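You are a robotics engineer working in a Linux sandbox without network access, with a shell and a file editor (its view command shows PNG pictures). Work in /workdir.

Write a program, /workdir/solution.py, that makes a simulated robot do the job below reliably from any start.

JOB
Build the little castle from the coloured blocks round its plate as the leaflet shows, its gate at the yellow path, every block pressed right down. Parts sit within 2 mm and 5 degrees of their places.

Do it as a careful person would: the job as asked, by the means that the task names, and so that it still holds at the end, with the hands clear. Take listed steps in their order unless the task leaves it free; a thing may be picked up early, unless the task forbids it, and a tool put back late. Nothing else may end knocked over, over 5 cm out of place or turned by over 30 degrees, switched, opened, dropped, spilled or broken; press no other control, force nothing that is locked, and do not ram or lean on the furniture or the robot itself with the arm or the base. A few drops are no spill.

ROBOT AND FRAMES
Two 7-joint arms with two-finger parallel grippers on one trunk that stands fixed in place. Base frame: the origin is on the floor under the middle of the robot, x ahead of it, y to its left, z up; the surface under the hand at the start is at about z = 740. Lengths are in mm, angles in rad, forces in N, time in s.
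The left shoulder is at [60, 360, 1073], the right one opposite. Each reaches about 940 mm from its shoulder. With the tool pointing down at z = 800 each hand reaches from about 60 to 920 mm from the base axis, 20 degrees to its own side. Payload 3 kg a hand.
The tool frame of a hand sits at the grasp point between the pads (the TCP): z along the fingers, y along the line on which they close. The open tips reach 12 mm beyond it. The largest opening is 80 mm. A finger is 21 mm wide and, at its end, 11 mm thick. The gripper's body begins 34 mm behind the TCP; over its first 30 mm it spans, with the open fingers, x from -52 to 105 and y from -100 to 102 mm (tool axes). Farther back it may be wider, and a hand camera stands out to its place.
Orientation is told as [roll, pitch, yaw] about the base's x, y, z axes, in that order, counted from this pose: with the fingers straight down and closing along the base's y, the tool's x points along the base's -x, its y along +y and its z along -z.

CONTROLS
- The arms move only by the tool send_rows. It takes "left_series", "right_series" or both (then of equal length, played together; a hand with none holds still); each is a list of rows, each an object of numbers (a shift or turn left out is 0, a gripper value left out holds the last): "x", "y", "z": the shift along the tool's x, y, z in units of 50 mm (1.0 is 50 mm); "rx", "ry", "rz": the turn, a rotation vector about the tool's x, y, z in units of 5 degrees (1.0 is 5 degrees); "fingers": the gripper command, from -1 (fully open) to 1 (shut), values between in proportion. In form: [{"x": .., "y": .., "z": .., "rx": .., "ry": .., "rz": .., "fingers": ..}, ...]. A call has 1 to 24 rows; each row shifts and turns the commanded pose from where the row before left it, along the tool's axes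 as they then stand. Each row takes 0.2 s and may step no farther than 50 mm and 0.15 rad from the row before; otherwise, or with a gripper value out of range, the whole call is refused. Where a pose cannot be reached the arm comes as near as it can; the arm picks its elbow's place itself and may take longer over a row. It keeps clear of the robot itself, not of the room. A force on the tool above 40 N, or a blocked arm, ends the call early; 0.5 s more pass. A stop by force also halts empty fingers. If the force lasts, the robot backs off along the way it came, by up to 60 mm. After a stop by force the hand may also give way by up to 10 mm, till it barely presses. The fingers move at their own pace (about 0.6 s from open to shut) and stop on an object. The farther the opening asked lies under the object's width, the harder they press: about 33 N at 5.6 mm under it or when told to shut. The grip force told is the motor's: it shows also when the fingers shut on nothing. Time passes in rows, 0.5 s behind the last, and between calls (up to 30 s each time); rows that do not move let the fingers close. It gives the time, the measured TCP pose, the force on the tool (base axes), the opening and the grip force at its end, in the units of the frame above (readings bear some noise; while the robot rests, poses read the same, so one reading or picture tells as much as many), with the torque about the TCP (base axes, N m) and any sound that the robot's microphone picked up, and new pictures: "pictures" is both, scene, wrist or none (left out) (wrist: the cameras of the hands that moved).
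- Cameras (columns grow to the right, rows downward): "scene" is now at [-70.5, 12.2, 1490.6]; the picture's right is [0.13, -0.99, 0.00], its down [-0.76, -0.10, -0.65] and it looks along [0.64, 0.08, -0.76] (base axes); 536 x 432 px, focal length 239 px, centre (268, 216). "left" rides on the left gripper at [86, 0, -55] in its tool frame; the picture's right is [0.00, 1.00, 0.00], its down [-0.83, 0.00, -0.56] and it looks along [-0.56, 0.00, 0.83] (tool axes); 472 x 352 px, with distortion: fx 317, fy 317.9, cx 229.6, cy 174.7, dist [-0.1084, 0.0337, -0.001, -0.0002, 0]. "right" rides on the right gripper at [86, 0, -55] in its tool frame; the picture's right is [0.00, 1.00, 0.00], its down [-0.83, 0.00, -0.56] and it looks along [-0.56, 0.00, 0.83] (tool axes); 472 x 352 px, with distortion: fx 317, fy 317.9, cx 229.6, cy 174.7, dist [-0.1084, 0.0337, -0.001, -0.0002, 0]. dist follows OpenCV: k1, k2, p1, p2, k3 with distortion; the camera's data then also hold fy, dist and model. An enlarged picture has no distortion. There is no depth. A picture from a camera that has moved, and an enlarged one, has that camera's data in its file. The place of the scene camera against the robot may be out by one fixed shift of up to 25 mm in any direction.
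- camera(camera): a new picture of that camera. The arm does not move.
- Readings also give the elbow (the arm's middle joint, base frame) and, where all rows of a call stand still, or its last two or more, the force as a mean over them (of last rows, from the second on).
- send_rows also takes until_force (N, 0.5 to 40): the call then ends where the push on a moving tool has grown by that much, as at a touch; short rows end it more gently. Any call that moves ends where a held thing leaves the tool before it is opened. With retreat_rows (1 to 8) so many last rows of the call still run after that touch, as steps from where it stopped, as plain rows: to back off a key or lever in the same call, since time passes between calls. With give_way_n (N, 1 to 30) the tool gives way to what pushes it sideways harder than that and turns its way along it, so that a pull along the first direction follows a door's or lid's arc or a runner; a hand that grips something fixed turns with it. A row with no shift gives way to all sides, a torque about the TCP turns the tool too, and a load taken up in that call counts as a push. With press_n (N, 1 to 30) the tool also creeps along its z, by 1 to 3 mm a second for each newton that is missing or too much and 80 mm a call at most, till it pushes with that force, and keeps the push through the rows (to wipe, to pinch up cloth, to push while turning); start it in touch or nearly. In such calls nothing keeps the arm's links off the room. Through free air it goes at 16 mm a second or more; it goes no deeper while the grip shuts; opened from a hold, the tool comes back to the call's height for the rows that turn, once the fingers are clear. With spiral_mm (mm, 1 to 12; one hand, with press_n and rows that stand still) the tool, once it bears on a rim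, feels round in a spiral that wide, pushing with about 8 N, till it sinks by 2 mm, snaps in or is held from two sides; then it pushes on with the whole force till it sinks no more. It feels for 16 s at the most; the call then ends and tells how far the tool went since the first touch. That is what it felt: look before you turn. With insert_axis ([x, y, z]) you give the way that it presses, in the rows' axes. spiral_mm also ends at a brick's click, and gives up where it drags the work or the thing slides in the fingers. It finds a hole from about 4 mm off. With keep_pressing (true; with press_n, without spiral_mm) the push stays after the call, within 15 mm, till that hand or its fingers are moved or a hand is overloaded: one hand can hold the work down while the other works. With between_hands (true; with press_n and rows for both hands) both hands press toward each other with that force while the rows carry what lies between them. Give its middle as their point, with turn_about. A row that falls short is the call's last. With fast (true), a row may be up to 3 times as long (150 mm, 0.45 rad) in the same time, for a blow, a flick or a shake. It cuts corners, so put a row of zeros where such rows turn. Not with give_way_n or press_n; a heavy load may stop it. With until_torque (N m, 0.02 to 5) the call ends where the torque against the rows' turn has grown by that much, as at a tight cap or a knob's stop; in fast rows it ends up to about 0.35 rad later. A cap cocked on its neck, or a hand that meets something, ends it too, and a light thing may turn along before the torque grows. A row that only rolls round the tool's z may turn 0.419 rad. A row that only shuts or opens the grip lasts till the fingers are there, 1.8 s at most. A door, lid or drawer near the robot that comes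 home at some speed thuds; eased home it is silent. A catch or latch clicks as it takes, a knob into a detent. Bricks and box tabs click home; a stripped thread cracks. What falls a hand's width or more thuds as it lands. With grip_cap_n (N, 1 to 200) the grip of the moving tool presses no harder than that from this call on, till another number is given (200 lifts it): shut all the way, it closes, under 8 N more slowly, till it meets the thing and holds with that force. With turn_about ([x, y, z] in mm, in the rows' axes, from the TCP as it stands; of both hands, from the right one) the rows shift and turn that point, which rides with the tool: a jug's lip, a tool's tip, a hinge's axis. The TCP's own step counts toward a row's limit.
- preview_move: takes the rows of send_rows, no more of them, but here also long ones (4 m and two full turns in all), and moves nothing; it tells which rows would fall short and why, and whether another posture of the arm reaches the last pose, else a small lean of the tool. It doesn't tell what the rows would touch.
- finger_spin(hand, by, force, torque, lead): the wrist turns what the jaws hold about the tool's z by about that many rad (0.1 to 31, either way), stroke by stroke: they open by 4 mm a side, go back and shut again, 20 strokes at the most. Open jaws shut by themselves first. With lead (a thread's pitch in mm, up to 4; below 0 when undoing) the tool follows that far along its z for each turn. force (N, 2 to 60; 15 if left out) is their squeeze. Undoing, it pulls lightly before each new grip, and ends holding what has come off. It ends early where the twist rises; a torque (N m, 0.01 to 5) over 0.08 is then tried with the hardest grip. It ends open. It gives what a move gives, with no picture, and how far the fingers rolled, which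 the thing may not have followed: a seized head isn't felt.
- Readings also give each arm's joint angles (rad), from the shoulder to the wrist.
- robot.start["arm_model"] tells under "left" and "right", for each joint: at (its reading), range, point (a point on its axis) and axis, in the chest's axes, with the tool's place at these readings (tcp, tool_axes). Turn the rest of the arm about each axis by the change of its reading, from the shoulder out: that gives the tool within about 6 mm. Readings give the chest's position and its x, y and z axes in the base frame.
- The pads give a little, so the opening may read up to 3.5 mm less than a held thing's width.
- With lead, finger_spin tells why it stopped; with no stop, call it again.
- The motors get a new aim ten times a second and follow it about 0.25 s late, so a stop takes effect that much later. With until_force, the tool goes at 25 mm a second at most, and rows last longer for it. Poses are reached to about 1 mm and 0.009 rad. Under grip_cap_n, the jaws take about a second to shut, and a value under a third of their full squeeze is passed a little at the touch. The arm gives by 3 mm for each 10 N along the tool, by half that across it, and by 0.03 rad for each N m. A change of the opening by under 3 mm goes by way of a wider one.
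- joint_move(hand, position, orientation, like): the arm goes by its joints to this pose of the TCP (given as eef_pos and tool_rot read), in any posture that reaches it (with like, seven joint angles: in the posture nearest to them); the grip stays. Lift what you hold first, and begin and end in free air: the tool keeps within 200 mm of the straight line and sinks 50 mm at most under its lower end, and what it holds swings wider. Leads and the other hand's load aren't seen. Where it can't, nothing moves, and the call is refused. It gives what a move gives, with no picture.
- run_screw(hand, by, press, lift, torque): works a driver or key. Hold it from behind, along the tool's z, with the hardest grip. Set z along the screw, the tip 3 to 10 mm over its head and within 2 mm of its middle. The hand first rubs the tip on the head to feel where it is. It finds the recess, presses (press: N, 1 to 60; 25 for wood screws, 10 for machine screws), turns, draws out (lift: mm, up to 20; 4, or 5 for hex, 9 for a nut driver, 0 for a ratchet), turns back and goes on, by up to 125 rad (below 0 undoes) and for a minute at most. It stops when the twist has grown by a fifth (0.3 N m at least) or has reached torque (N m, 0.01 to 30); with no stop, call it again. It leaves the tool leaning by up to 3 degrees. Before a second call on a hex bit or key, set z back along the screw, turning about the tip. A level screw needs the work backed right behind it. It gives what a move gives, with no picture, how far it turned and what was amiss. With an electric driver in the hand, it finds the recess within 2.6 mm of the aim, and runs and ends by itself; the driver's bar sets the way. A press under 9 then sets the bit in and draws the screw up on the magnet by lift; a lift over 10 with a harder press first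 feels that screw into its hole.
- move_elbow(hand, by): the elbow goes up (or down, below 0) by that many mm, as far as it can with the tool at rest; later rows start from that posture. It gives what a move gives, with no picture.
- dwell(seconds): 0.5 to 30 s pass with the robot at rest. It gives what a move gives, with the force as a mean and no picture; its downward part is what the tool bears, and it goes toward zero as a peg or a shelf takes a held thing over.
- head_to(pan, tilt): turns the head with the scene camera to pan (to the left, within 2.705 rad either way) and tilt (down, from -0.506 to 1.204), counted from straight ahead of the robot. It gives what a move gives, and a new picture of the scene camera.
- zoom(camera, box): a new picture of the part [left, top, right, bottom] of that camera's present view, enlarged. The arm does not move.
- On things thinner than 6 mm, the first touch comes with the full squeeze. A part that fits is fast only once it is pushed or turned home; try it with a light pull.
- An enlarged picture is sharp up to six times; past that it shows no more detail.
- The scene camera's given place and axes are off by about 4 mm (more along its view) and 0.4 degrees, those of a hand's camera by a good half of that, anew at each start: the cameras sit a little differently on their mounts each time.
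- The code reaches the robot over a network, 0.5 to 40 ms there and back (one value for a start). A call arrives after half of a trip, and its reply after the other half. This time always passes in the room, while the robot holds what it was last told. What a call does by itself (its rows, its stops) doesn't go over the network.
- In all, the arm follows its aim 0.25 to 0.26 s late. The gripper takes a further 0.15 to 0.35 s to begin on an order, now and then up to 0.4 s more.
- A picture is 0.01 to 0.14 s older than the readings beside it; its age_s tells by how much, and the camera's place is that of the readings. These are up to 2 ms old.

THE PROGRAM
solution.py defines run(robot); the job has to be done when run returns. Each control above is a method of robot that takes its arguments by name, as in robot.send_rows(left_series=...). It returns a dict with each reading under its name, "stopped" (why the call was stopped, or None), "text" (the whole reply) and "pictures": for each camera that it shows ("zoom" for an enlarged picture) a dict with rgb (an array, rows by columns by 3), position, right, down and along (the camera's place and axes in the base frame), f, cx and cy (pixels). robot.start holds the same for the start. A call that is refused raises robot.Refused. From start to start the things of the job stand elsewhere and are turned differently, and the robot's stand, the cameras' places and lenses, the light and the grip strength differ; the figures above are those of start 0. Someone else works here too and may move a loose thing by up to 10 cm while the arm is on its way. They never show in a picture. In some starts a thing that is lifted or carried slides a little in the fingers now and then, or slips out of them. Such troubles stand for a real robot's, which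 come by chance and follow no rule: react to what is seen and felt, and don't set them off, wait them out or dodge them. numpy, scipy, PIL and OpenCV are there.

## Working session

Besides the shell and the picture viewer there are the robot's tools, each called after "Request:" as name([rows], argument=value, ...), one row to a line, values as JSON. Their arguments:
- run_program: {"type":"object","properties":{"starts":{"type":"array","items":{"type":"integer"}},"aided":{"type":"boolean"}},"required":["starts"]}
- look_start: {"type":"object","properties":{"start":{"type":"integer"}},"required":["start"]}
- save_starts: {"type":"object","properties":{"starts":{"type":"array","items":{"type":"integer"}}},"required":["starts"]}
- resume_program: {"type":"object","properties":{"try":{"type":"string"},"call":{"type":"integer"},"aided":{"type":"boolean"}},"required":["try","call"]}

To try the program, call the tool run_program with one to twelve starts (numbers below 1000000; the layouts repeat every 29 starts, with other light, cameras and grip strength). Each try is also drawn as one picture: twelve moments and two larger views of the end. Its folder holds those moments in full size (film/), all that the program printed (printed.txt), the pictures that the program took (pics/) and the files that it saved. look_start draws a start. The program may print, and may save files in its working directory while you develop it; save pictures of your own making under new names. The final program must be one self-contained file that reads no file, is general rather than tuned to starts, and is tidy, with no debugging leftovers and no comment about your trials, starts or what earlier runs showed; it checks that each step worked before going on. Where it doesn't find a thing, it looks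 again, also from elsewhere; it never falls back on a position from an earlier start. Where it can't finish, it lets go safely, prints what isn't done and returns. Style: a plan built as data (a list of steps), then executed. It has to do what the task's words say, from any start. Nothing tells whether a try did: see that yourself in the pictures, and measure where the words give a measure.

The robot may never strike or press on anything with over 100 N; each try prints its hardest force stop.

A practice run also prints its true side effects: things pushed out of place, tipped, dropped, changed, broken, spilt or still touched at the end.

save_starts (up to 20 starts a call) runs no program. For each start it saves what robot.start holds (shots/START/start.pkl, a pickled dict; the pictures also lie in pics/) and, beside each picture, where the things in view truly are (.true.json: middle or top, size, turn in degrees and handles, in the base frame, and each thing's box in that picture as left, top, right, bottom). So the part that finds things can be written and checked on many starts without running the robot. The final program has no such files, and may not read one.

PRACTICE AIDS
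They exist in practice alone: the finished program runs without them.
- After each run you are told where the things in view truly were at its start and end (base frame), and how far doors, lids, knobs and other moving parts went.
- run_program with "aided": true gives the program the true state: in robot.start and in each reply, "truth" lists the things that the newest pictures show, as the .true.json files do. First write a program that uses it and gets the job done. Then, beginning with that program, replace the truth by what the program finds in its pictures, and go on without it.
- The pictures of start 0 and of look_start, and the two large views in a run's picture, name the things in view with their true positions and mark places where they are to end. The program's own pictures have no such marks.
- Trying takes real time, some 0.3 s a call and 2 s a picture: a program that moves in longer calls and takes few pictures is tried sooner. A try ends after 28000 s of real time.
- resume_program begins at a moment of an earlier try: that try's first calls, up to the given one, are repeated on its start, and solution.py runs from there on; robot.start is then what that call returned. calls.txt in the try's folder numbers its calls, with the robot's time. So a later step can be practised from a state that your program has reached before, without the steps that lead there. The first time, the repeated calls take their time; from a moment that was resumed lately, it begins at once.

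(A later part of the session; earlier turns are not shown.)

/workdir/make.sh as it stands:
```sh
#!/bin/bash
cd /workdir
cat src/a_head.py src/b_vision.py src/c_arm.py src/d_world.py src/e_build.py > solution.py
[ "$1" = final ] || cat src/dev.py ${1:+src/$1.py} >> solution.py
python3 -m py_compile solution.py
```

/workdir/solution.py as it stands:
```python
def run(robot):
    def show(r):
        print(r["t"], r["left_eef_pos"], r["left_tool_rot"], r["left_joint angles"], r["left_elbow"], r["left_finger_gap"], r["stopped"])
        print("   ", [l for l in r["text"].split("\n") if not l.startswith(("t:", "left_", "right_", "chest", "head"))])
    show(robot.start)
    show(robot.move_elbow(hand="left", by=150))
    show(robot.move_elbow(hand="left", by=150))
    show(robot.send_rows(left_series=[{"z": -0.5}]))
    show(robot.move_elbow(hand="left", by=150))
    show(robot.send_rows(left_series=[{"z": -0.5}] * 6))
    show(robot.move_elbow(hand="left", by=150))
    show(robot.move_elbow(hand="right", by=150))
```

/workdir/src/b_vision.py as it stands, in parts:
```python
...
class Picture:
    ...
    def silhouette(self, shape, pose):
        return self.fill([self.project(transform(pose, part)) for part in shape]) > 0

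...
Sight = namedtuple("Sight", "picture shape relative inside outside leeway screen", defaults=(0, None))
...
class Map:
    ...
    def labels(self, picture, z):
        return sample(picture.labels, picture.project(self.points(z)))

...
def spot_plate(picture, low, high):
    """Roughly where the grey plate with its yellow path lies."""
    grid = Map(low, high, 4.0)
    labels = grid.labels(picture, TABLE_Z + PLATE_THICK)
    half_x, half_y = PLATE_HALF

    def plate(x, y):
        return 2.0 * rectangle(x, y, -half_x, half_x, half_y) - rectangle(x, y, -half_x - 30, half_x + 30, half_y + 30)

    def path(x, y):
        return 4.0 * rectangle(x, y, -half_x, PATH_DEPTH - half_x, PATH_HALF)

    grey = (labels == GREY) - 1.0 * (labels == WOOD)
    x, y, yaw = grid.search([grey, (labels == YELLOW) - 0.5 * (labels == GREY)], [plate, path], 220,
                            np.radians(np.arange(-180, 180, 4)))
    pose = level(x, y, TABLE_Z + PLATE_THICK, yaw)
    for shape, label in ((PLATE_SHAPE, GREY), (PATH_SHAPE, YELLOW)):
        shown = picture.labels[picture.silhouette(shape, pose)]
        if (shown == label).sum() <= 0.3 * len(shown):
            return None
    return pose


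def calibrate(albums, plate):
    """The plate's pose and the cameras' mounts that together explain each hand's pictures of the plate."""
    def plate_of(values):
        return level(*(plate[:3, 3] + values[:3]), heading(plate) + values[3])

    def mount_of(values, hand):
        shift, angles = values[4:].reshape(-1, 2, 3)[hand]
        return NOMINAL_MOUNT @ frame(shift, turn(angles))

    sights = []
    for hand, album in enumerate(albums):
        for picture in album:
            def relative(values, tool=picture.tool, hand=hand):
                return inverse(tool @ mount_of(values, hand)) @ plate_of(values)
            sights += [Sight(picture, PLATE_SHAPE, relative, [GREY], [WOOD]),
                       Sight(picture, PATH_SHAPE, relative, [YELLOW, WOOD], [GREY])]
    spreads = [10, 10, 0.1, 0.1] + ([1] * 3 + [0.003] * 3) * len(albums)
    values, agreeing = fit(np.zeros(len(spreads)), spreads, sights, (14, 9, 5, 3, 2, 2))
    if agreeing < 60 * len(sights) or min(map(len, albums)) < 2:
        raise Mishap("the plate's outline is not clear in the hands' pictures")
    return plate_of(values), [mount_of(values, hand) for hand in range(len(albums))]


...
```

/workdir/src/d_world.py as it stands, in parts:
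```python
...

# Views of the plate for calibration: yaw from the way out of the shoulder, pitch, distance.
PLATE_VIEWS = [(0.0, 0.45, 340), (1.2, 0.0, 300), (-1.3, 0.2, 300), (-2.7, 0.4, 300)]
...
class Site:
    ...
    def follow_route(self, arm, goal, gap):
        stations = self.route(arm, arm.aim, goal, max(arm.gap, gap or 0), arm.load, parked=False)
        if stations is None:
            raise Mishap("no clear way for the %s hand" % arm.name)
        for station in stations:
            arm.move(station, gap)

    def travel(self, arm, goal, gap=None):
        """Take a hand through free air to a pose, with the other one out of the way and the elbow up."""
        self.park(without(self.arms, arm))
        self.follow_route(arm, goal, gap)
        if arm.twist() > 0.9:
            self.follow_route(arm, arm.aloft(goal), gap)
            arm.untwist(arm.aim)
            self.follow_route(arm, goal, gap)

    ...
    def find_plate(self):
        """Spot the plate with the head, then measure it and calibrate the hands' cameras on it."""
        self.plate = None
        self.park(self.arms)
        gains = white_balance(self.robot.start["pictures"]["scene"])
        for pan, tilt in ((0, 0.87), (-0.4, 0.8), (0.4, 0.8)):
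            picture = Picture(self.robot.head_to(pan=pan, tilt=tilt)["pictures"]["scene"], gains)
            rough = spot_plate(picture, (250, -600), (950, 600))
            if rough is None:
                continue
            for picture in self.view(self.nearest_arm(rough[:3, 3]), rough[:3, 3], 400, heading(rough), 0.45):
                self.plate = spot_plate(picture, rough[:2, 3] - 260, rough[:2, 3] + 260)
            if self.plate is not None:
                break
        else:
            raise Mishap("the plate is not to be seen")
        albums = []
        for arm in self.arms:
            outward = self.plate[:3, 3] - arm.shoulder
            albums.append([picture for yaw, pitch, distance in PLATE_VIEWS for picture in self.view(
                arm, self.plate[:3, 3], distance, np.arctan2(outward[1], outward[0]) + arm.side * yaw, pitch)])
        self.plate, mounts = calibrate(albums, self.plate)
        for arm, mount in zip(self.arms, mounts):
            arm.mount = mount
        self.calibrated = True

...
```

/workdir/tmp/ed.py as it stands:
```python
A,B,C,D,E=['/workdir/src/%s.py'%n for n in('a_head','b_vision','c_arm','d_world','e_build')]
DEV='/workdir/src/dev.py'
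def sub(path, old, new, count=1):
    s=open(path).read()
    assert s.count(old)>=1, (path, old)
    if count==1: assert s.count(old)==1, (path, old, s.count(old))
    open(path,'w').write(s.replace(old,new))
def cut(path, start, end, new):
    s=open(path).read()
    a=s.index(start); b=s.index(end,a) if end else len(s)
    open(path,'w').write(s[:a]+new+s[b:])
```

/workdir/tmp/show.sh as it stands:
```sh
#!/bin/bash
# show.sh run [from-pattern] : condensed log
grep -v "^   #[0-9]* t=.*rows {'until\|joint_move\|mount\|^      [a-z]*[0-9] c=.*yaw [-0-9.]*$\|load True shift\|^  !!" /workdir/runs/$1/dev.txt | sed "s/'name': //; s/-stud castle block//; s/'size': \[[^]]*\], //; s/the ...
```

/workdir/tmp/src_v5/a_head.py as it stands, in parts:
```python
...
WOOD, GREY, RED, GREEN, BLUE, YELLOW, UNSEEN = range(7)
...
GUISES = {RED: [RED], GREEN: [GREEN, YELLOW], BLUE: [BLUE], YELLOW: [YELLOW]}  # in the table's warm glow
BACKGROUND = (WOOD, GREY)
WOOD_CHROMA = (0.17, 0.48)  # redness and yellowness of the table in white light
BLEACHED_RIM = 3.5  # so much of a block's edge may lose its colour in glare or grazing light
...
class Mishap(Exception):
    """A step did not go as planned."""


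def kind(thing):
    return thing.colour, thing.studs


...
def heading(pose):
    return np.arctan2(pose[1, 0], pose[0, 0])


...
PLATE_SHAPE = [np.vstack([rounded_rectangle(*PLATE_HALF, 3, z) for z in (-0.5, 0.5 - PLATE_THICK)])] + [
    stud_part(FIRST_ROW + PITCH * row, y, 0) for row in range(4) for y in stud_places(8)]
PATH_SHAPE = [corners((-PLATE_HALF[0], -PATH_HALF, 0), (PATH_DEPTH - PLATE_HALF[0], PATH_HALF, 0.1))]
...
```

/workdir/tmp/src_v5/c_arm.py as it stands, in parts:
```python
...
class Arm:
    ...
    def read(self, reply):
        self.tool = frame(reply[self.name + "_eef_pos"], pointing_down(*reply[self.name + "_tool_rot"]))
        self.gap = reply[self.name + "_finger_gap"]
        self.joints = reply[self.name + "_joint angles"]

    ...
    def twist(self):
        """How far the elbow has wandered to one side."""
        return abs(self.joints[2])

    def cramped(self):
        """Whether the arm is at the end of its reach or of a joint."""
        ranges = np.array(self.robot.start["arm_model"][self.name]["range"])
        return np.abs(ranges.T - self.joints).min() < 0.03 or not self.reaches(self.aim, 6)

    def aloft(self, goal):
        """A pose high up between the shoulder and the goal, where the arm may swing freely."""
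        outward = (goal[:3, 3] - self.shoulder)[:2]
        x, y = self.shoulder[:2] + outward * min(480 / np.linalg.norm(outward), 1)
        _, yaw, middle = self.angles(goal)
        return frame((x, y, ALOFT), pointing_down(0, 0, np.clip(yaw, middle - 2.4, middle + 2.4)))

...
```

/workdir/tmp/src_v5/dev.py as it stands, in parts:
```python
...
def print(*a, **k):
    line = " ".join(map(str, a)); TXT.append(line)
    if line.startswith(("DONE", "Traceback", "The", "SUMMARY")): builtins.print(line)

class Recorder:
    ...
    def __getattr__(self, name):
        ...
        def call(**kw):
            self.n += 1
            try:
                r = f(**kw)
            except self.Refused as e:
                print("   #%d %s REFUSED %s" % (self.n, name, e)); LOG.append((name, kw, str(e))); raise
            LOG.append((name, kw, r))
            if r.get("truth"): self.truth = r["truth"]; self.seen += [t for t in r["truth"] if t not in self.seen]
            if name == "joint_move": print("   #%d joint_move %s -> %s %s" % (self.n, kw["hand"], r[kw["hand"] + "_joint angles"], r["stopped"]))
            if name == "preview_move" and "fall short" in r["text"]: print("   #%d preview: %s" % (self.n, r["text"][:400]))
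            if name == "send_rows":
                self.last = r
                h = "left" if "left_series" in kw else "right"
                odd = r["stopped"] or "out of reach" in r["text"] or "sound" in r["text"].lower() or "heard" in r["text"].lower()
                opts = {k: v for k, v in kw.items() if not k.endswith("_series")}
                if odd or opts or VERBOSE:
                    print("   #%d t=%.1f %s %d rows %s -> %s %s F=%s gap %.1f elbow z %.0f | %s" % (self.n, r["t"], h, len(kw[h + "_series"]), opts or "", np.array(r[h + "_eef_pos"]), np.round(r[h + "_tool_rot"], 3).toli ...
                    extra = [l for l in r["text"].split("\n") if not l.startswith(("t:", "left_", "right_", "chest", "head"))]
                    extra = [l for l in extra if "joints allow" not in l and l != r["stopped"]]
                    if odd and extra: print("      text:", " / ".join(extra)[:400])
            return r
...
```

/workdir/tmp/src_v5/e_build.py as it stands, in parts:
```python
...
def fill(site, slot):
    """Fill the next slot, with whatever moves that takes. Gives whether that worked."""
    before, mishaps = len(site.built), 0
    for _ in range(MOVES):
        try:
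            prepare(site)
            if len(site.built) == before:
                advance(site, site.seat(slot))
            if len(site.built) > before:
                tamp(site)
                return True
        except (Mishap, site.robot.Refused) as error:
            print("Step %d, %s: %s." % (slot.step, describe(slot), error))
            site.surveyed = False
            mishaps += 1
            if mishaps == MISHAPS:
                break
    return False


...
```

```bash
cd /workdir && python3 - <<'E'
import sys; sys.path.insert(0,'tmp')
from ed import *
sub(B,'''    for shape, label in ((PLATE_SHAPE, GREY), (PATH_SHAPE, YELLOW)):
        shown = picture.labels[picture.silhouette(shape, pose)]
        if (shown == label).sum() <= 0.3 * len(shown):
''','''    for shape, colours in ((PLATE_SHAPE, [GREY]), (PATH_SHAPE, PATH_GUISES)):
        shown = picture.labels[picture.silhouette(shape, pose)]
        if np.isin(shown, colours).sum() <= 0.3 * len(shown):
''')
sub(B,'Sight(picture, PATH_SHAPE, relative, [YELLOW, WOOD], [GREY])]','Sight(picture, PATH_SHAPE, relative, PATH_GUISES, [GREY])]')
sub(A,'''BACKGROUND = (WOOD, GREY)
''','''PATH_GUISES = [YELLOW, WOOD]  # in glare
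BACKGROUND = (WOOD, GREY)
''')
sub(D,'for pan, tilt in ((0, 0.87), (-0.4, 0.8), (0.4, 0.8)):','for pan, tilt, pitch in SEARCH_VIEWS:')
sub(D,'400, heading(rough), 0.45):','400, heading(rough), pitch):')
sub(D,'''# Views of the plate for calibration''','''# Views in search of the plate: the head's pan and tilt, then the hand's pitch.
SEARCH_VIEWS = [(0.0, 0.87, 0.45), (-0.4, 0.8, 0.15), (0.4, 0.8, 0.7)]
# Views of the plate for calibration''')
sub(D,'''        if arm.twist() > 0.9:
            self.follow_route(arm, arm.aloft(goal), gap)''','''        if arm.twist() > 0.7:
            arm.raise_elbow()
        if arm.twist() > 1.0 and arm.load is None:
            self.follow_route(arm, arm.aloft(goal), gap)''')
sub(C,'''    def cramped(self):''','''    def raise_elbow(self):
        reply = self.robot.move_elbow(hand=self.name, by=150)
        self.read(reply)
        if reply["stopped"]:
            self.aim = self.tool
            raise Mishap(reply["stopped"])

    def cramped(self):''')
sub(DEV,'''            if name == "preview_move" and''','''            if name == "move_elbow": print("   #%d move_elbow %s %s -> %s %s" % (self.n, kw["hand"], self.last[kw["hand"] + "_joint angles"], r[kw["hand"] + "_joint angles"], r["stopped"]))
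            if name == "preview_move" and''')
E
sed -i 's/joint_move\\|mount/joint_move\\|move_elbow\\|mount/' tmp/show.sh; ./make.sh; grep -n "escape\|cramped" src/*.py
```

```text
src/c_arm.py:199:    def cramped(self):
src/c_arm.py:226:    def escape(self):
src/dev.py:99:hook(Arm, "escape", None, lambda arm: print(" #%d ESCAPE %s %s" % (REC.n, arm.name, arm.joints)))
src/e_build.py:388:    if arm.cramped():
src/e_build.py:389:        arm.escape()
```

```bash
cd /workdir && python3 - <<'E'
import sys; sys.path.insert(0,'tmp')
from ed import *
sub(E,'''        except (Mishap, site.robot.Refused) as error:
            print("Step''','''        except (*SETBACKS, site.robot.Refused) as error:
            print("Step''')
sub(E,'''        except (Mishap, site.robot.Refused) as error:
            print("The %s''','''        except (*SETBACKS, site.robot.Refused) as error:
            print("The %s''')
sub(A,'''    """A step did not go as planned."""

''','''    """A step did not go as planned."""


SETBACKS = (Mishap, ValueError, cv2.error)  # the latter two: pictures that give a fit nothing to work on

''')
E
./make.sh
```

```text
(no output)
```

Request:
run_program(starts=[479,336,447,584,589,590,591,594,596,599,595,587], aided=true)

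```text
start 479: the program ran to its end; ended at 1423 s after 693 calls; force stops 0; side effects: none; picture: runs/032_start479/film.png
truly, at the start (base frame, mm): three-stud castle block middle [751.0, 263.0, 769.0], turned -82.0 degrees; three-stud castle block middle [605.0, -506.0, 769.0], turned -151.0 degrees; three-stud castle block middle [631.0, -244.0, 769.0], turned -88.0 degrees; three-stud castle block middle [639.0, 413.0, 769.0], turned -5.0 degrees; two-stud castle block middle [533.0, -235.0, 769.0], turned 121.0 degrees; two-stud castle block middle [780.0, 68.0, 769.0], turned -98.0 degrees; one-stud castle block middle [480.0, 189.0, 769.0], turned 140.0 degrees; one-stud castle block middle [775.0, -150.0, 769.0], turned 5.0 degrees; two-stud castle block middle [653.0, 196.0, 769.0], turned -78.0 degrees; two-stud castle block middle [581.0, -356.0, 769.0], turned -27.0 degrees; four-stud castle block middle [756.0, -285.0, 769.0], turned -82.0 degrees; two-stud castle block middle [575.0, 234.0, 769.0], turned -69.0 degrees; two-stud castle block middle [712.0, -95.0, 769.0], turned -74.0 degrees; one-stud castle block middle [686.0, -203.0, 769.0], turned -79.0 degrees; one-stud castle block middle [558.0, 344.0, 769.0], turned -7.0 degrees; two-stud castle block middle [745.0, 365.0, 769.0], turned 9.0 degrees
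truly, at the end (base frame, mm): three-stud castle block middle [616.0, -125.0, 778.0], turned -180.0 degrees; three-stud castle block middle [551.0, -92.0, 778.0], turned -90.0 degrees; three-stud castle block middle [551.0, 73.0, 778.0], turned -90.0 degrees; two-stud castle block middle [567.0, -125.0, 818.0], turned 0.0 degrees; two-stud castle block middle [551.0, -10.0, 898.0], turned -90.0 degrees; one-stud castle block middle [649.0, 106.0, 818.0], turned -180.0 degrees; one-stud castle block middle [649.0, -125.0, 818.0], turned 0.0 degrees; two-stud castle block middle [551.0, 56.0, 818.0], turned -90.0 degrees; two-stud castle block middle [551.0, -76.0, 818.0], turned -90.0 degrees; four-stud castle block middle [551.0, -10.0, 858.0], turned -90.0 degrees; two-stud castle block middle [551.0, 89.0, 858.0], turned -90.0 degrees; two-stud castle block middle [551.0, -109.0, 858.0], turned -90.0 degrees; one-stud castle block middle [551.0, -125.0, 898.0], turned 180.0 degrees; one-stud castle block middle [551.0, 105.0, 898.0], turned 0.0 degrees; two-stud castle block middle [567.0, 106.0, 818.0], turned 0.0 degrees; one-stud castle block middle [551.0, 105.0, 938.0], turned -90.0 degrees
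SUMMARY mishaps 2, not done 0
DONE calls 693 sim 1421 s real 1862 s cpu 253 s

start 336: the program ran to its end; ended at 1088 s after 552 calls; force stops 0; side effects: none; picture: runs/032_start336/film.png
truly, at the start (base frame, mm): three-stud castle block middle [781.0, 179.0, 769.0], turned -57.0 degrees; three-stud castle block middle [781.0, -436.0, 769.0], turned 116.0 degrees; three-stud castle block middle [612.0, -276.0, 769.0], turned -87.0 degrees; three-stud castle block middle [674.0, 318.0, 769.0], turned 34.0 degrees; two-stud castle block middle [491.0, -327.0, 769.0], turned -62.0 degrees; two-stud castle block middle [707.0, 66.0, 769.0], turned -102.0 degrees; one-stud castle block middle [566.0, 130.0, 769.0], turned -45.0 degrees; one-stud castle block middle [726.0, -186.0, 769.0], turned 121.0 degrees; two-stud castle block middle [689.0, 200.0, 769.0], turned -93.0 degrees; two-stud castle block middle [523.0, -433.0, 769.0], turned 81.0 degrees; four-stud castle block middle [798.0, -276.0, 769.0], turned -77.0 degrees; two-stud castle block middle [627.0, 135.0, 769.0], turned -85.0 degrees; two-stud castle block middle [721.0, -43.0, 769.0], turned -88.0 degrees; one-stud castle block middle [700.0, -263.0, 769.0], turned -81.0 degrees; one-stud castle block middle [514.0, 286.0, 769.0], turned -92.0 degrees; two-stud castle block middle [899.0, 266.0, 769.0], turned -114.0 degrees
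truly, at the end (base frame, mm): three-stud castle block middle [616.0, -175.0, 778.0], turned -180.0 degrees; three-stud castle block middle [551.0, -142.0, 778.0], turned -90.0 degrees; three-stud castle block middle [551.0, 23.0, 778.0], turned 90.0 degrees; two-stud castle block middle [567.0, -175.0, 818.0], turned 0.0 degrees; two-stud castle block middle [567.0, 56.0, 818.0], turned -180.0 degrees; one-stud castle block middle [650.0, -175.0, 818.0], turned 90.0 degrees; two-stud castle block middle [551.0, 6.0, 818.0], turned -90.0 degrees; two-stud castle block middle [551.0, -126.0, 818.0], turned 90.0 degrees; four-stud castle block middle [551.0, -60.0, 858.0], turned 90.0 degrees; two-stud castle block middle [551.0, 39.0, 858.0], turned 90.0 degrees; two-stud castle block middle [551.0, -159.0, 858.0], turned -90.0 degrees; one-stud castle block middle [551.0, -175.0, 898.0], turned -90.0 degrees; one-stud castle block middle [551.0, 56.0, 898.0], turned -90.0 degrees; two-stud castle block middle [551.0, -60.0, 898.0], turned 90.0 degrees; one-stud castle block middle [551.0, 56.0, 938.0], turned -90.0 degrees
SUMMARY mishaps 0, not done 0
DONE calls 552 sim 1086 s real 1621 s cpu 151 s

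start 447: the program ran to its end; ended at 1206 s after 610 calls; force stops 0; side effects: none; picture: runs/032_start447/film.png
truly, at the start (base frame, mm): three-stud castle block middle [728.0, 214.0, 769.0], turned -85.0 degrees; three-stud castle block middle [779.0, -473.0, 769.0], turned -116.0 degrees; three-stud castle block middle [623.0, -268.0, 769.0], turned -104.0 degrees; three-stud castle block middle [623.0, 357.0, 769.0], turned 13.0 degrees; two-stud castle block middle [519.0, -328.0, 769.0], turned -39.0 degrees; two-stud castle block middle [699.0, 88.0, 769.0], turned -89.0 degrees; one-stud castle block middle [516.0, 207.0, 769.0], turned -66.0 degrees; one-stud castle block middle [773.0, -101.0, 769.0], turned -70.0 degrees; two-stud castle block middle [753.0, 93.0, 769.0], turned -100.0 degrees; two-stud castle block middle [569.0, -431.0, 769.0], turned -23.0 degrees; four-stud castle block middle [836.0, -264.0, 769.0], turned -70.0 degrees; two-stud castle block middle [585.0, 217.0, 769.0], turned -80.0 degrees; two-stud castle block middle [708.0, -57.0, 769.0], turned -71.0 degrees; one-stud castle block middle [690.0, -274.0, 769.0], turned -95.0 degrees; one-stud castle block middle [659.0, 287.0, 769.0], turned 5.0 degrees; two-stud castle block middle [859.0, 231.0, 769.0], turned 20.0 degrees
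truly, at the end (base frame, mm): three-stud castle block middle [617.0, -175.0, 778.0], turned -180.0 degrees; three-stud castle block middle [551.0, -142.0, 778.0], turned -90.0 degrees; three-stud castle block middle [550.0, 23.0, 778.0], turned -90.0 degrees; two-stud castle block middle [567.0, -175.0, 818.0], turned 0.0 degrees; two-stud castle block middle [567.0, 56.0, 818.0], turned -180.0 degrees; one-stud castle block middle [650.0, -175.0, 818.0], turned -90.0 degrees; two-stud castle block middle [551.0, 6.0, 818.0], turned 90.0 degrees; two-stud castle block middle [551.0, -126.0, 818.0], turned 90.0 degrees; four-stud castle block middle [551.0, -60.0, 858.0], turned -90.0 degrees; two-stud castle block middle [550.0, 39.0, 858.0], turned -90.0 degrees; two-stud castle block middle [551.0, -159.0, 858.0], turned -90.0 degrees; one-stud castle block middle [551.0, -175.0, 898.0], turned -90.0 degrees; one-stud castle block middle [550.0, 56.0, 898.0], turned -90.0 degrees; two-stud castle block middle [551.0, -60.0, 898.0], turned -90.0 degrees; one-stud castle block middle [550.0, 56.0, 938.0], turned -90.0 degrees
SUMMARY mishaps 2, not done 0
DONE calls 610 sim 1206 s real 1684 s cpu 178 s

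start 584: the program ran to its end; ended at 1023 s after 517 calls; force stops 0; side effects: none; picture: runs/032_start584/film.png
truly, at the start (base frame, mm): three-stud castle block middle [750.0, 212.0, 769.0], turned -105.0 degrees; three-stud castle block middle [703.0, -488.0, 769.0], turned -80.0 degrees; three-stud castle block middle [602.0, -302.0, 769.0], turned -97.0 degrees; three-stud castle block middle [552.0, 350.0, 769.0], turned 9.0 degrees; two-stud castle block middle [527.0, -279.0, 769.0], turned -88.0 degrees; two-stud castle block middle [829.0, 51.0, 769.0], turned -89.0 degrees; one-stud castle block middle [579.0, 123.0, 769.0], turned -93.0 degrees; one-stud castle block middle [729.0, -44.0, 769.0], turned -29.0 degrees; two-stud castle block middle [657.0, 147.0, 769.0], turned -98.0 degrees; two-stud castle block middle [620.0, -418.0, 769.0], turned -4.0 degrees; four-stud castle block middle [790.0, -247.0, 769.0], turned -88.0 degrees; two-stud castle block middle [726.0, 77.0, 769.0], turned -78.0 degrees; two-stud castle block middle [784.0, -119.0, 769.0], turned -78.0 degrees; one-stud castle block middle [691.0, -270.0, 769.0], turned -62.0 degrees; one-stud castle block middle [529.0, 227.0, 769.0], turned -108.0 degrees; two-stud castle block middle [708.0, 357.0, 769.0], turned -124.0 degrees
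truly, at the end (base frame, mm): three-stud castle block middle [617.0, -175.0, 778.0], turned 0.0 degrees; three-stud castle block middle [551.0, -142.0, 778.0], turned -90.0 degrees; three-stud castle block middle [550.0, 23.0, 778.0], turned -90.0 degrees; two-stud castle block middle [567.0, -175.0, 818.0], turned -180.0 degrees; two-stud castle block middle [551.0, -60.0, 898.0], turned 90.0 degrees; one-stud castle block middle [650.0, -175.0, 818.0], turned 0.0 degrees; two-stud castle block middle [550.0, 6.0, 818.0], turned -90.0 degrees; two-stud castle block middle [551.0, -126.0, 818.0], turned 90.0 degrees; four-stud castle block middle [551.0, -60.0, 858.0], turned -90.0 degrees; two-stud castle block middle [550.0, 39.0, 858.0], turned -90.0 degrees; two-stud castle block middle [551.0, -159.0, 858.0], turned -90.0 degrees; one-stud castle block middle [551.0, -175.0, 898.0], turned -90.0 degrees; one-stud castle block middle [550.0, 56.0, 898.0], turned -90.0 degrees; two-stud castle block middle [567.0, 56.0, 818.0], turned -180.0 degrees; one-stud castle block middle [550.0, 56.0, 938.0], turned -90.0 degrees
SUMMARY mishaps 0, not done 0
DONE calls 517 sim 1022 s real 1519 s cpu 127 s

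start 589: the program ran to its end; ended at 1057 s after 531 calls; force stops 0; side effects: none; picture: runs/032_start589/film.png
truly, at the start (base frame, mm): three-stud castle block middle [710.0, 162.0, 769.0], turned -52.0 degrees; three-stud castle block middle [553.0, -588.0, 769.0], turned -62.0 degrees; three-stud castle block middle [581.0, -336.0, 769.0], turned -79.0 degrees; three-stud castle block middle [510.0, 309.0, 769.0], turned -33.0 degrees; two-stud castle block middle [436.0, -307.0, 769.0], turned -88.0 degrees; two-stud castle block middle [794.0, -64.0, 769.0], turned -99.0 degrees; one-stud castle block middle [494.0, 69.0, 769.0], turned -55.0 degrees; one-stud castle block middle [811.0, -202.0, 769.0], turned -158.0 degrees; two-stud castle block middle [713.0, 49.0, 769.0], turned -116.0 degrees; two-stud castle block middle [565.0, -446.0, 769.0], turned -50.0 degrees; four-stud castle block middle [728.0, -302.0, 769.0], turned -94.0 degrees; two-stud castle block middle [573.0, 95.0, 769.0], turned -77.0 degrees; two-stud castle block middle [733.0, -181.0, 769.0], turned -106.0 degrees; one-stud castle block middle [520.0, -304.0, 769.0], turned -91.0 degrees; one-stud castle block middle [437.0, 142.0, 769.0], turned 135.0 degrees; two-stud castle block middle [824.0, 249.0, 769.0], turned -77.0 degrees
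truly, at the end (base frame, mm): three-stud castle block middle [566.0, 6.0, 778.0], turned 0.0 degrees; three-stud castle block middle [567.0, -225.0, 778.0], turned 0.0 degrees; three-stud castle block middle [501.0, -192.0, 778.0], turned -90.0 degrees; three-stud castle block middle [501.0, -27.0, 778.0], turned -90.0 degrees; two-stud castle block middle [517.0, -225.0, 818.0], turned -180.0 degrees; two-stud castle block middle [501.0, -110.0, 898.0], turned -90.0 degrees; one-stud castle block middle [599.0, 6.0, 818.0], turned 0.0 degrees; one-stud castle block middle [600.0, -225.0, 818.0], turned -180.0 degrees; two-stud castle block middle [501.0, -44.0, 818.0], turned -90.0 degrees; two-stud castle block middle [501.0, -176.0, 818.0], turned -90.0 degrees; four-stud castle block middle [501.0, -110.0, 858.0], turned -90.0 degrees; two-stud castle block middle [501.0, -11.0, 858.0], turned -90.0 degrees; two-stud castle block middle [501.0, -209.0, 858.0], turned -90.0 degrees; one-stud castle block middle [501.0, -225.0, 898.0], turned -90.0 degrees; one-stud castle block middle [500.0, 6.0, 898.0], turned 90.0 degrees; two-stud castle block middle [517.0, 6.0, 818.0], turned 0.0 degrees
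SUMMARY mishaps 1, not done 0
DONE calls 531 sim 1056 s real 1579 s cpu 155 s

start 590: the program ran to its end; ended at 1344 s after 675 calls; force stops 0; side effects: none; picture: runs/032_start590/film.png
truly, at the start (base frame, mm): three-stud castle block middle [704.0, 37.0, 769.0], turned -84.0 degrees; three-stud castle block middle [697.0, -568.0, 769.0], turned 99.0 degrees; three-stud castle block middle [629.0, -322.0, 769.0], turned -89.0 degrees; three-stud castle block middle [579.0, 294.0, 769.0], turned 8.0 degrees; two-stud castle block middle [495.0, -277.0, 769.0], turned -27.0 degrees; two-stud castle block middle [806.0, 82.0, 769.0], turned 179.0 degrees; one-stud castle block middle [562.0, 74.0, 769.0], turned -46.0 degrees; one-stud castle block middle [822.0, -275.0, 769.0], turned 85.0 degrees; two-stud castle block middle [679.0, 186.0, 769.0], turned -95.0 degrees; two-stud castle block middle [531.0, -405.0, 769.0], turned 8.0 degrees; four-stud castle block middle [760.0, -246.0, 769.0], turned -80.0 degrees; two-stud castle block middle [603.0, 150.0, 769.0], turned -84.0 degrees; two-stud castle block middle [794.0, -86.0, 769.0], turned -112.0 degrees; one-stud castle block middle [691.0, -287.0, 769.0], turned -98.0 degrees; one-stud castle block middle [499.0, 222.0, 769.0], turned 20.0 degrees; two-stud castle block middle [724.0, 318.0, 769.0], turned -73.0 degrees
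truly, at the end (base frame, mm): three-stud castle block middle [617.0, -225.0, 778.0], turned -180.0 degrees; three-stud castle block middle [551.0, -192.0, 778.0], turned -90.0 degrees; three-stud castle block middle [551.0, -27.0, 778.0], turned -90.0 degrees; two-stud castle block middle [567.0, -225.0, 818.0], turned 0.0 degrees; two-stud castle block middle [551.0, -110.0, 898.0], turned 90.0 degrees; one-stud castle block middle [650.0, -225.0, 818.0], turned 90.0 degrees; two-stud castle block middle [551.0, -44.0, 818.0], turned -90.0 degrees; two-stud castle block middle [551.0, -176.0, 818.0], turned 90.0 degrees; four-stud castle block middle [551.0, -110.0, 858.0], turned -90.0 degrees; two-stud castle block middle [551.0, -11.0, 858.0], turned -90.0 degrees; two-stud castle block middle [551.0, -209.0, 858.0], turned -90.0 degrees; one-stud castle block middle [551.0, -225.0, 898.0], turned -90.0 degrees; one-stud castle block middle [550.0, 6.0, 898.0], turned 0.0 degrees; two-stud castle block middle [567.0, 6.0, 818.0], turned 0.0 degrees; one-stud castle block middle [550.0, 6.0, 938.0], turned -90.0 degrees
SUMMARY mishaps 4, not done 0
DONE calls 675 sim 1343 s real 1801 s cpu 212 s

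start 591: the program ran to its end; ended at 1378 s after 710 calls; force stops 0; side effects: none; picture: runs/032_start591/film.png
truly, at the start (base frame, mm): three-stud castle block middle [731.0, 173.0, 769.0], turned -79.0 degrees; three-stud castle block middle [716.0, -501.0, 769.0], turned 78.0 degrees; three-stud castle block middle [748.0, -179.0, 769.0], turned -114.0 degrees; three-stud castle block middle [676.0, 352.0, 769.0], turned 21.0 degrees; two-stud castle block middle [558.0, -316.0, 769.0], turned -70.0 degrees; two-stud castle block middle [845.0, -37.0, 769.0], turned -107.0 degrees; one-stud castle block middle [532.0, 154.0, 769.0], turned -72.0 degrees; one-stud castle block middle [820.0, -112.0, 769.0], turned 23.0 degrees; two-stud castle block middle [652.0, 222.0, 769.0], turned 90.0 degrees; two-stud castle block middle [597.0, -453.0, 769.0], turned -42.0 degrees; four-stud castle block middle [807.0, -312.0, 769.0], turned -117.0 degrees; two-stud castle block middle [602.0, 132.0, 769.0], turned -65.0 degrees; two-stud castle block middle [750.0, -32.0, 769.0], turned -58.0 degrees; one-stud castle block middle [602.0, -239.0, 769.0], turned -114.0 degrees; one-stud castle block middle [528.0, 309.0, 769.0], turned -113.0 degrees; two-stud castle block middle [911.0, 258.0, 769.0], turned -132.0 degrees
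truly, at the end (base frame, mm): three-stud castle block middle [616.0, 56.0, 778.0], turned 0.0 degrees; three-stud castle block middle [617.0, -175.0, 778.0], turned 0.0 degrees; three-stud castle block middle [551.0, -142.0, 778.0], turned -90.0 degrees; three-stud castle block middle [550.0, 23.0, 778.0], turned 90.0 degrees; two-stud castle block middle [567.0, 56.0, 818.0], turned 0.0 degrees; two-stud castle block middle [567.0, -175.0, 818.0], turned -180.0 degrees; one-stud castle block middle [649.0, 56.0, 818.0], turned 0.0 degrees; one-stud castle block middle [650.0, -175.0, 818.0], turned 0.0 degrees; two-stud castle block middle [551.0, 6.0, 818.0], turned 90.0 degrees; two-stud castle block middle [551.0, -126.0, 818.0], turned -90.0 degrees; four-stud castle block middle [551.0, -60.0, 858.0], turned -90.0 degrees; two-stud castle block middle [550.0, 39.0, 858.0], turned -90.0 degrees; two-stud castle block middle [551.0, -159.0, 858.0], turned -90.0 degrees; one-stud castle block middle [551.0, -175.0, 898.0], turned -90.0 degrees; one-stud castle block middle [550.0, 56.0, 898.0], turned -90.0 degrees; two-stud castle block middle [551.0, -60.0, 898.0], turned 90.0 degrees
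SUMMARY mishaps 2, not done 0
DONE calls 710 sim 1376 s real 1865 s cpu 202 s

start 594: the program ran to its end; ended at 1054 s after 539 calls; force stops 0; side effects: none; picture: runs/032_start594/film.png
truly, at the start (base frame, mm): three-stud castle block middle [739.0, 121.0, 769.0], turned -127.0 degrees; three-stud castle block middle [659.0, -521.0, 769.0], turned -12.0 degrees; three-stud castle block middle [549.0, -366.0, 769.0], turned 85.0 degrees; three-stud castle block middle [590.0, 302.0, 769.0], turned -7.0 degrees; two-stud castle block middle [488.0, -306.0, 769.0], turned -81.0 degrees; two-stud castle block middle [794.0, -45.0, 769.0], turned -101.0 degrees; one-stud castle block middle [453.0, 103.0, 769.0], turned -85.0 degrees; one-stud castle block middle [813.0, -143.0, 769.0], turned -95.0 degrees; two-stud castle block middle [627.0, 76.0, 769.0], turned -127.0 degrees; two-stud castle block middle [459.0, -501.0, 769.0], turned -35.0 degrees; four-stud castle block middle [758.0, -316.0, 769.0], turned -98.0 degrees; two-stud castle block middle [594.0, 176.0, 769.0], turned -90.0 degrees; two-stud castle block middle [705.0, -79.0, 769.0], turned -67.0 degrees; one-stud castle block middle [661.0, -236.0, 769.0], turned -52.0 degrees; one-stud castle block middle [431.0, 172.0, 769.0], turned -80.0 degrees; two-stud castle block middle [689.0, 323.0, 769.0], turned -100.0 degrees
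truly, at the end (base frame, mm): three-stud castle block middle [566.0, 6.0, 778.0], turned -180.0 degrees; three-stud castle block middle [567.0, -225.0, 778.0], turned 0.0 degrees; three-stud castle block middle [501.0, -192.0, 778.0], turned -90.0 degrees; three-stud castle block middle [501.0, -27.0, 778.0], turned -90.0 degrees; two-stud castle block middle [517.0, -225.0, 818.0], turned -180.0 degrees; two-stud castle block middle [501.0, -110.0, 898.0], turned -90.0 degrees; one-stud castle block middle [599.0, 6.0, 818.0], turned 0.0 degrees; one-stud castle block middle [600.0, -225.0, 818.0], turned -90.0 degrees; two-stud castle block middle [501.0, -44.0, 818.0], turned -90.0 degrees; two-stud castle block middle [501.0, -176.0, 818.0], turned -90.0 degrees; four-stud castle block middle [501.0, -110.0, 858.0], turned -90.0 degrees; two-stud castle block middle [501.0, -11.0, 858.0], turned -90.0 degrees; two-stud castle block middle [501.0, -209.0, 858.0], turned -90.0 degrees; one-stud castle block middle [501.0, -225.0, 898.0], turned 0.0 degrees; one-stud castle block middle [501.0, 6.0, 898.0], turned -90.0 degrees; two-stud castle block middle [517.0, 6.0, 818.0], turned -180.0 degrees
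SUMMARY mishaps 1, not done 0
DONE calls 539 sim 1053 s real 1525 s cpu 130 s

start 596: the program ran to its end; ended at 1102 s after 541 calls; force stops 0; side effects: none; picture: runs/032_start596/film.png
truly, at the start (base frame, mm): three-stud castle block middle [724.0, 196.0, 769.0], turned -109.0 degrees; three-stud castle block middle [714.0, -472.0, 769.0], turned 109.0 degrees; three-stud castle block middle [572.0, -296.0, 769.0], turned -94.0 degrees; three-stud castle block middle [614.0, 358.0, 769.0], turned 20.0 degrees; two-stud castle block middle [496.0, -311.0, 769.0], turned -88.0 degrees; two-stud castle block middle [769.0, 18.0, 769.0], turned -105.0 degrees; one-stud castle block middle [441.0, 161.0, 769.0], turned -95.0 degrees; one-stud castle block middle [762.0, -130.0, 769.0], turned -18.0 degrees; two-stud castle block middle [625.0, 171.0, 769.0], turned -99.0 degrees; two-stud castle block middle [519.0, -411.0, 769.0], turned -32.0 degrees; four-stud castle block middle [759.0, -283.0, 769.0], turned -100.0 degrees; two-stud castle block middle [562.0, 219.0, 769.0], turned -99.0 degrees; two-stud castle block middle [665.0, -32.0, 769.0], turned -73.0 degrees; one-stud castle block middle [662.0, -249.0, 769.0], turned -88.0 degrees; one-stud castle block middle [485.0, 305.0, 769.0], turned 53.0 degrees; two-stud castle block middle [801.0, 181.0, 769.0], turned -117.0 degrees
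truly, at the end (base frame, mm): three-stud castle block middle [566.0, -175.0, 778.0], turned 180.0 degrees; three-stud castle block middle [501.0, -142.0, 778.0], turned -90.0 degrees; three-stud castle block middle [501.0, 23.0, 778.0], turned 90.0 degrees; two-stud castle block middle [517.0, -175.0, 818.0], turned 0.0 degrees; two-stud castle block middle [517.0, 56.0, 818.0], turned -180.0 degrees; one-stud castle block middle [599.0, -175.0, 818.0], turned 0.0 degrees; two-stud castle block middle [501.0, 6.0, 818.0], turned -90.0 degrees; two-stud castle block middle [501.0, -126.0, 818.0], turned -90.0 degrees; four-stud castle block middle [501.0, -60.0, 858.0], turned -90.0 degrees; two-stud castle block middle [501.0, 39.0, 858.0], turned -90.0 degrees; two-stud castle block middle [501.0, -159.0, 858.0], turned -90.0 degrees; one-stud castle block middle [501.0, -175.0, 898.0], turned 90.0 degrees; one-stud castle block middle [500.0, 56.0, 898.0], turned 90.0 degrees; two-stud castle block middle [501.0, -60.0, 898.0], turned 90.0 degrees; one-stud castle block middle [500.0, 56.0, 938.0], turned -90.0 degrees
SUMMARY mishaps 1, not done 0
DONE calls 541 sim 1101 s real 1582 s cpu 147 s

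start 599: the program ran to its end; ended at 978 s after 501 calls; force stops 0; side effects: none; picture: runs/032_start599/film.png
truly, at the start (base frame, mm): three-stud castle block middle [787.0, 129.0, 769.0], turned -137.0 degrees; three-stud castle block middle [724.0, -487.0, 769.0], turned -75.0 degrees; three-stud castle block middle [615.0, -318.0, 769.0], turned -103.0 degrees; three-stud castle block middle [556.0, 313.0, 769.0], turned 23.0 degrees; two-stud castle block middle [519.0, -337.0, 769.0], turned 137.0 degrees; two-stud castle block middle [813.0, -53.0, 769.0], turned -99.0 degrees; one-stud castle block middle [596.0, 76.0, 769.0], turned -76.0 degrees; one-stud castle block middle [750.0, -168.0, 769.0], turned -83.0 degrees; two-stud castle block middle [692.0, 98.0, 769.0], turned -99.0 degrees; two-stud castle block middle [593.0, -464.0, 769.0], turned -29.0 degrees; four-stud castle block middle [769.0, -300.0, 769.0], turned -96.0 degrees; two-stud castle block middle [602.0, 172.0, 769.0], turned -108.0 degrees; two-stud castle block middle [754.0, -94.0, 769.0], turned -101.0 degrees; one-stud castle block middle [697.0, -302.0, 769.0], turned -67.0 degrees; one-stud castle block middle [662.0, 169.0, 769.0], turned -87.0 degrees; two-stud castle block middle [777.0, 257.0, 769.0], turned -84.0 degrees
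truly, at the end (base frame, mm): three-stud castle block middle [616.0, 6.0, 778.0], turned -180.0 degrees; three-stud castle block middle [617.0, -225.0, 778.0], turned 0.0 degrees; three-stud castle block middle [551.0, -192.0, 778.0], turned -90.0 degrees; three-stud castle block middle [551.0, -27.0, 778.0], turned 90.0 degrees; two-stud castle block middle [567.0, -225.0, 818.0], turned -180.0 degrees; two-stud castle block middle [551.0, -110.0, 898.0], turned -90.0 degrees; one-stud castle block middle [649.0, 6.0, 818.0], turned 0.0 degrees; one-stud castle block middle [650.0, -225.0, 818.0], turned -180.0 degrees; two-stud castle block middle [551.0, -44.0, 818.0], turned -90.0 degrees; two-stud castle block middle [551.0, -176.0, 818.0], turned -90.0 degrees; four-stud castle block middle [551.0, -110.0, 858.0], turned -90.0 degrees; two-stud castle block middle [551.0, -11.0, 858.0], turned -90.0 degrees; two-stud castle block middle [551.0, -209.0, 858.0], turned -90.0 degrees; one-stud castle block middle [551.0, -225.0, 898.0], turned -90.0 degrees; one-stud castle block middle [550.0, 6.0, 898.0], turned -90.0 degrees; two-stud castle block middle [567.0, 6.0, 818.0], turned 0.0 degrees
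SUMMARY mishaps 0, not done 0
DONE calls 501 sim 978 s real 1522 s cpu 141 s

start 595: the program ran to its end; ended at 1083 s after 558 calls; force stops 0; side effects: none; picture: runs/032_start595/film.png
truly, at the start (base frame, mm): three-stud castle block middle [751.0, 263.0, 769.0], turned -82.0 degrees; three-stud castle block middle [605.0, -506.0, 769.0], turned -151.0 degrees; three-stud castle block middle [631.0, -244.0, 769.0], turned -88.0 degrees; three-stud castle block middle [639.0, 413.0, 769.0], turned -5.0 degrees; two-stud castle block middle [533.0, -235.0, 769.0], turned 121.0 degrees; two-stud castle block middle [780.0, 68.0, 769.0], turned -98.0 degrees; one-stud castle block middle [480.0, 189.0, 769.0], turned 140.0 degrees; one-stud castle block middle [775.0, -150.0, 769.0], turned 5.0 degrees; two-stud castle block middle [653.0, 196.0, 769.0], turned -78.0 degrees; two-stud castle block middle [581.0, -356.0, 769.0], turned -27.0 degrees; four-stud castle block middle [756.0, -285.0, 769.0], turned -82.0 degrees; two-stud castle block middle [575.0, 234.0, 769.0], turned -69.0 degrees; two-stud castle block middle [712.0, -95.0, 769.0], turned -74.0 degrees; one-stud castle block middle [686.0, -203.0, 769.0], turned -79.0 degrees; one-stud castle block middle [558.0, 344.0, 769.0], turned -7.0 degrees; two-stud castle block middle [745.0, 365.0, 769.0], turned 9.0 degrees
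truly, at the end (base frame, mm): three-stud castle block middle [616.0, -125.0, 778.0], turned -180.0 degrees; three-stud castle block middle [551.0, -92.0, 778.0], turned 90.0 degrees; three-stud castle block middle [551.0, 73.0, 778.0], turned -90.0 degrees; two-stud castle block middle [567.0, -125.0, 818.0], turned 180.0 degrees; two-stud castle block middle [551.0, -10.0, 898.0], turned -90.0 degrees; one-stud castle block middle [649.0, -125.0, 818.0], turned 0.0 degrees; two-stud castle block middle [551.0, 56.0, 818.0], turned -90.0 degrees; two-stud castle block middle [551.0, -76.0, 818.0], turned -90.0 degrees; four-stud castle block middle [551.0, -10.0, 858.0], turned -90.0 degrees; two-stud castle block middle [551.0, 89.0, 858.0], turned -90.0 degrees; two-stud castle block middle [551.0, -109.0, 858.0], turned -90.0 degrees; one-stud castle block middle [551.0, -125.0, 898.0], turned -90.0 degrees; one-stud castle block middle [550.0, 106.0, 898.0], turned 0.0 degrees; two-stud castle block middle [567.0, 106.0, 818.0], turned 0.0 degrees; one-stud castle block middle [550.0, 106.0, 938.0], turned -90.0 degrees
SUMMARY mishaps 1, not done 0
DONE calls 558 sim 1082 s real 1593 s cpu 153 s

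start 587: the program ran to its end; ended at 1534 s after 752 calls; force stops 0; side effects: none; picture: runs/032_start587/film.png
truly, at the start (base frame, mm): three-stud castle block middle [672.0, 96.0, 769.0], turned -92.0 degrees; three-stud castle block middle [683.0, -525.0, 769.0], turned 98.0 degrees; three-stud castle block middle [510.0, -382.0, 769.0], turned -95.0 degrees; three-stud castle block middle [551.0, 242.0, 769.0], turned -22.0 degrees; two-stud castle block middle [431.0, -372.0, 769.0], turned -53.0 degrees; two-stud castle block middle [623.0, -65.0, 769.0], turned -91.0 degrees; one-stud castle block middle [428.0, 47.0, 769.0], turned -80.0 degrees; one-stud castle block middle [621.0, -134.0, 769.0], turned 4.0 degrees; two-stud castle block middle [595.0, 34.0, 769.0], turned -80.0 degrees; two-stud castle block middle [443.0, -493.0, 769.0], turned 0.0 degrees; four-stud castle block middle [681.0, -335.0, 769.0], turned -70.0 degrees; two-stud castle block middle [529.0, 80.0, 769.0], turned -81.0 degrees; two-stud castle block middle [689.0, -132.0, 769.0], turned -68.0 degrees; one-stud castle block middle [602.0, -267.0, 769.0], turned -99.0 degrees; one-stud castle block middle [423.0, 120.0, 769.0], turned 85.0 degrees; two-stud castle block middle [668.0, 213.0, 769.0], turned -98.0 degrees
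truly, at the end (base frame, mm): three-stud castle block middle [517.0, -44.0, 778.0], turned -180.0 degrees; three-stud castle block middle [517.0, -275.0, 778.0], turned -180.0 degrees; three-stud castle block middle [451.0, -242.0, 778.0], turned -90.0 degrees; three-stud castle block middle [451.0, -77.0, 778.0], turned -90.0 degrees; two-stud castle block middle [467.0, -275.0, 818.0], turned -180.0 degrees; two-stud castle block middle [451.0, -160.0, 898.0], turned -90.0 degrees; one-stud castle block middle [550.0, -44.0, 818.0], turned 0.0 degrees; one-stud castle block middle [550.0, -275.0, 818.0], turned -90.0 degrees; two-stud castle block middle [451.0, -226.0, 818.0], turned -90.0 degrees; two-stud castle block middle [451.0, -94.0, 818.0], turned 90.0 degrees; four-stud castle block middle [451.0, -160.0, 858.0], turned -90.0 degrees; two-stud castle block middle [451.0, -61.0, 858.0], turned -90.0 degrees; two-stud castle block middle [451.0, -259.0, 858.0], turned -90.0 degrees; one-stud castle block middle [451.0, -275.0, 898.0], turned -180.0 degrees; one-stud castle block middle [451.0, -44.0, 898.0], turned 90.0 degrees; two-stud castle block middle [467.0, -44.0, 818.0], turned -180.0 degrees
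SUMMARY mishaps 5, not done 0
DONE calls 752 sim 1534 s real 1974 s cpu 263 s
```

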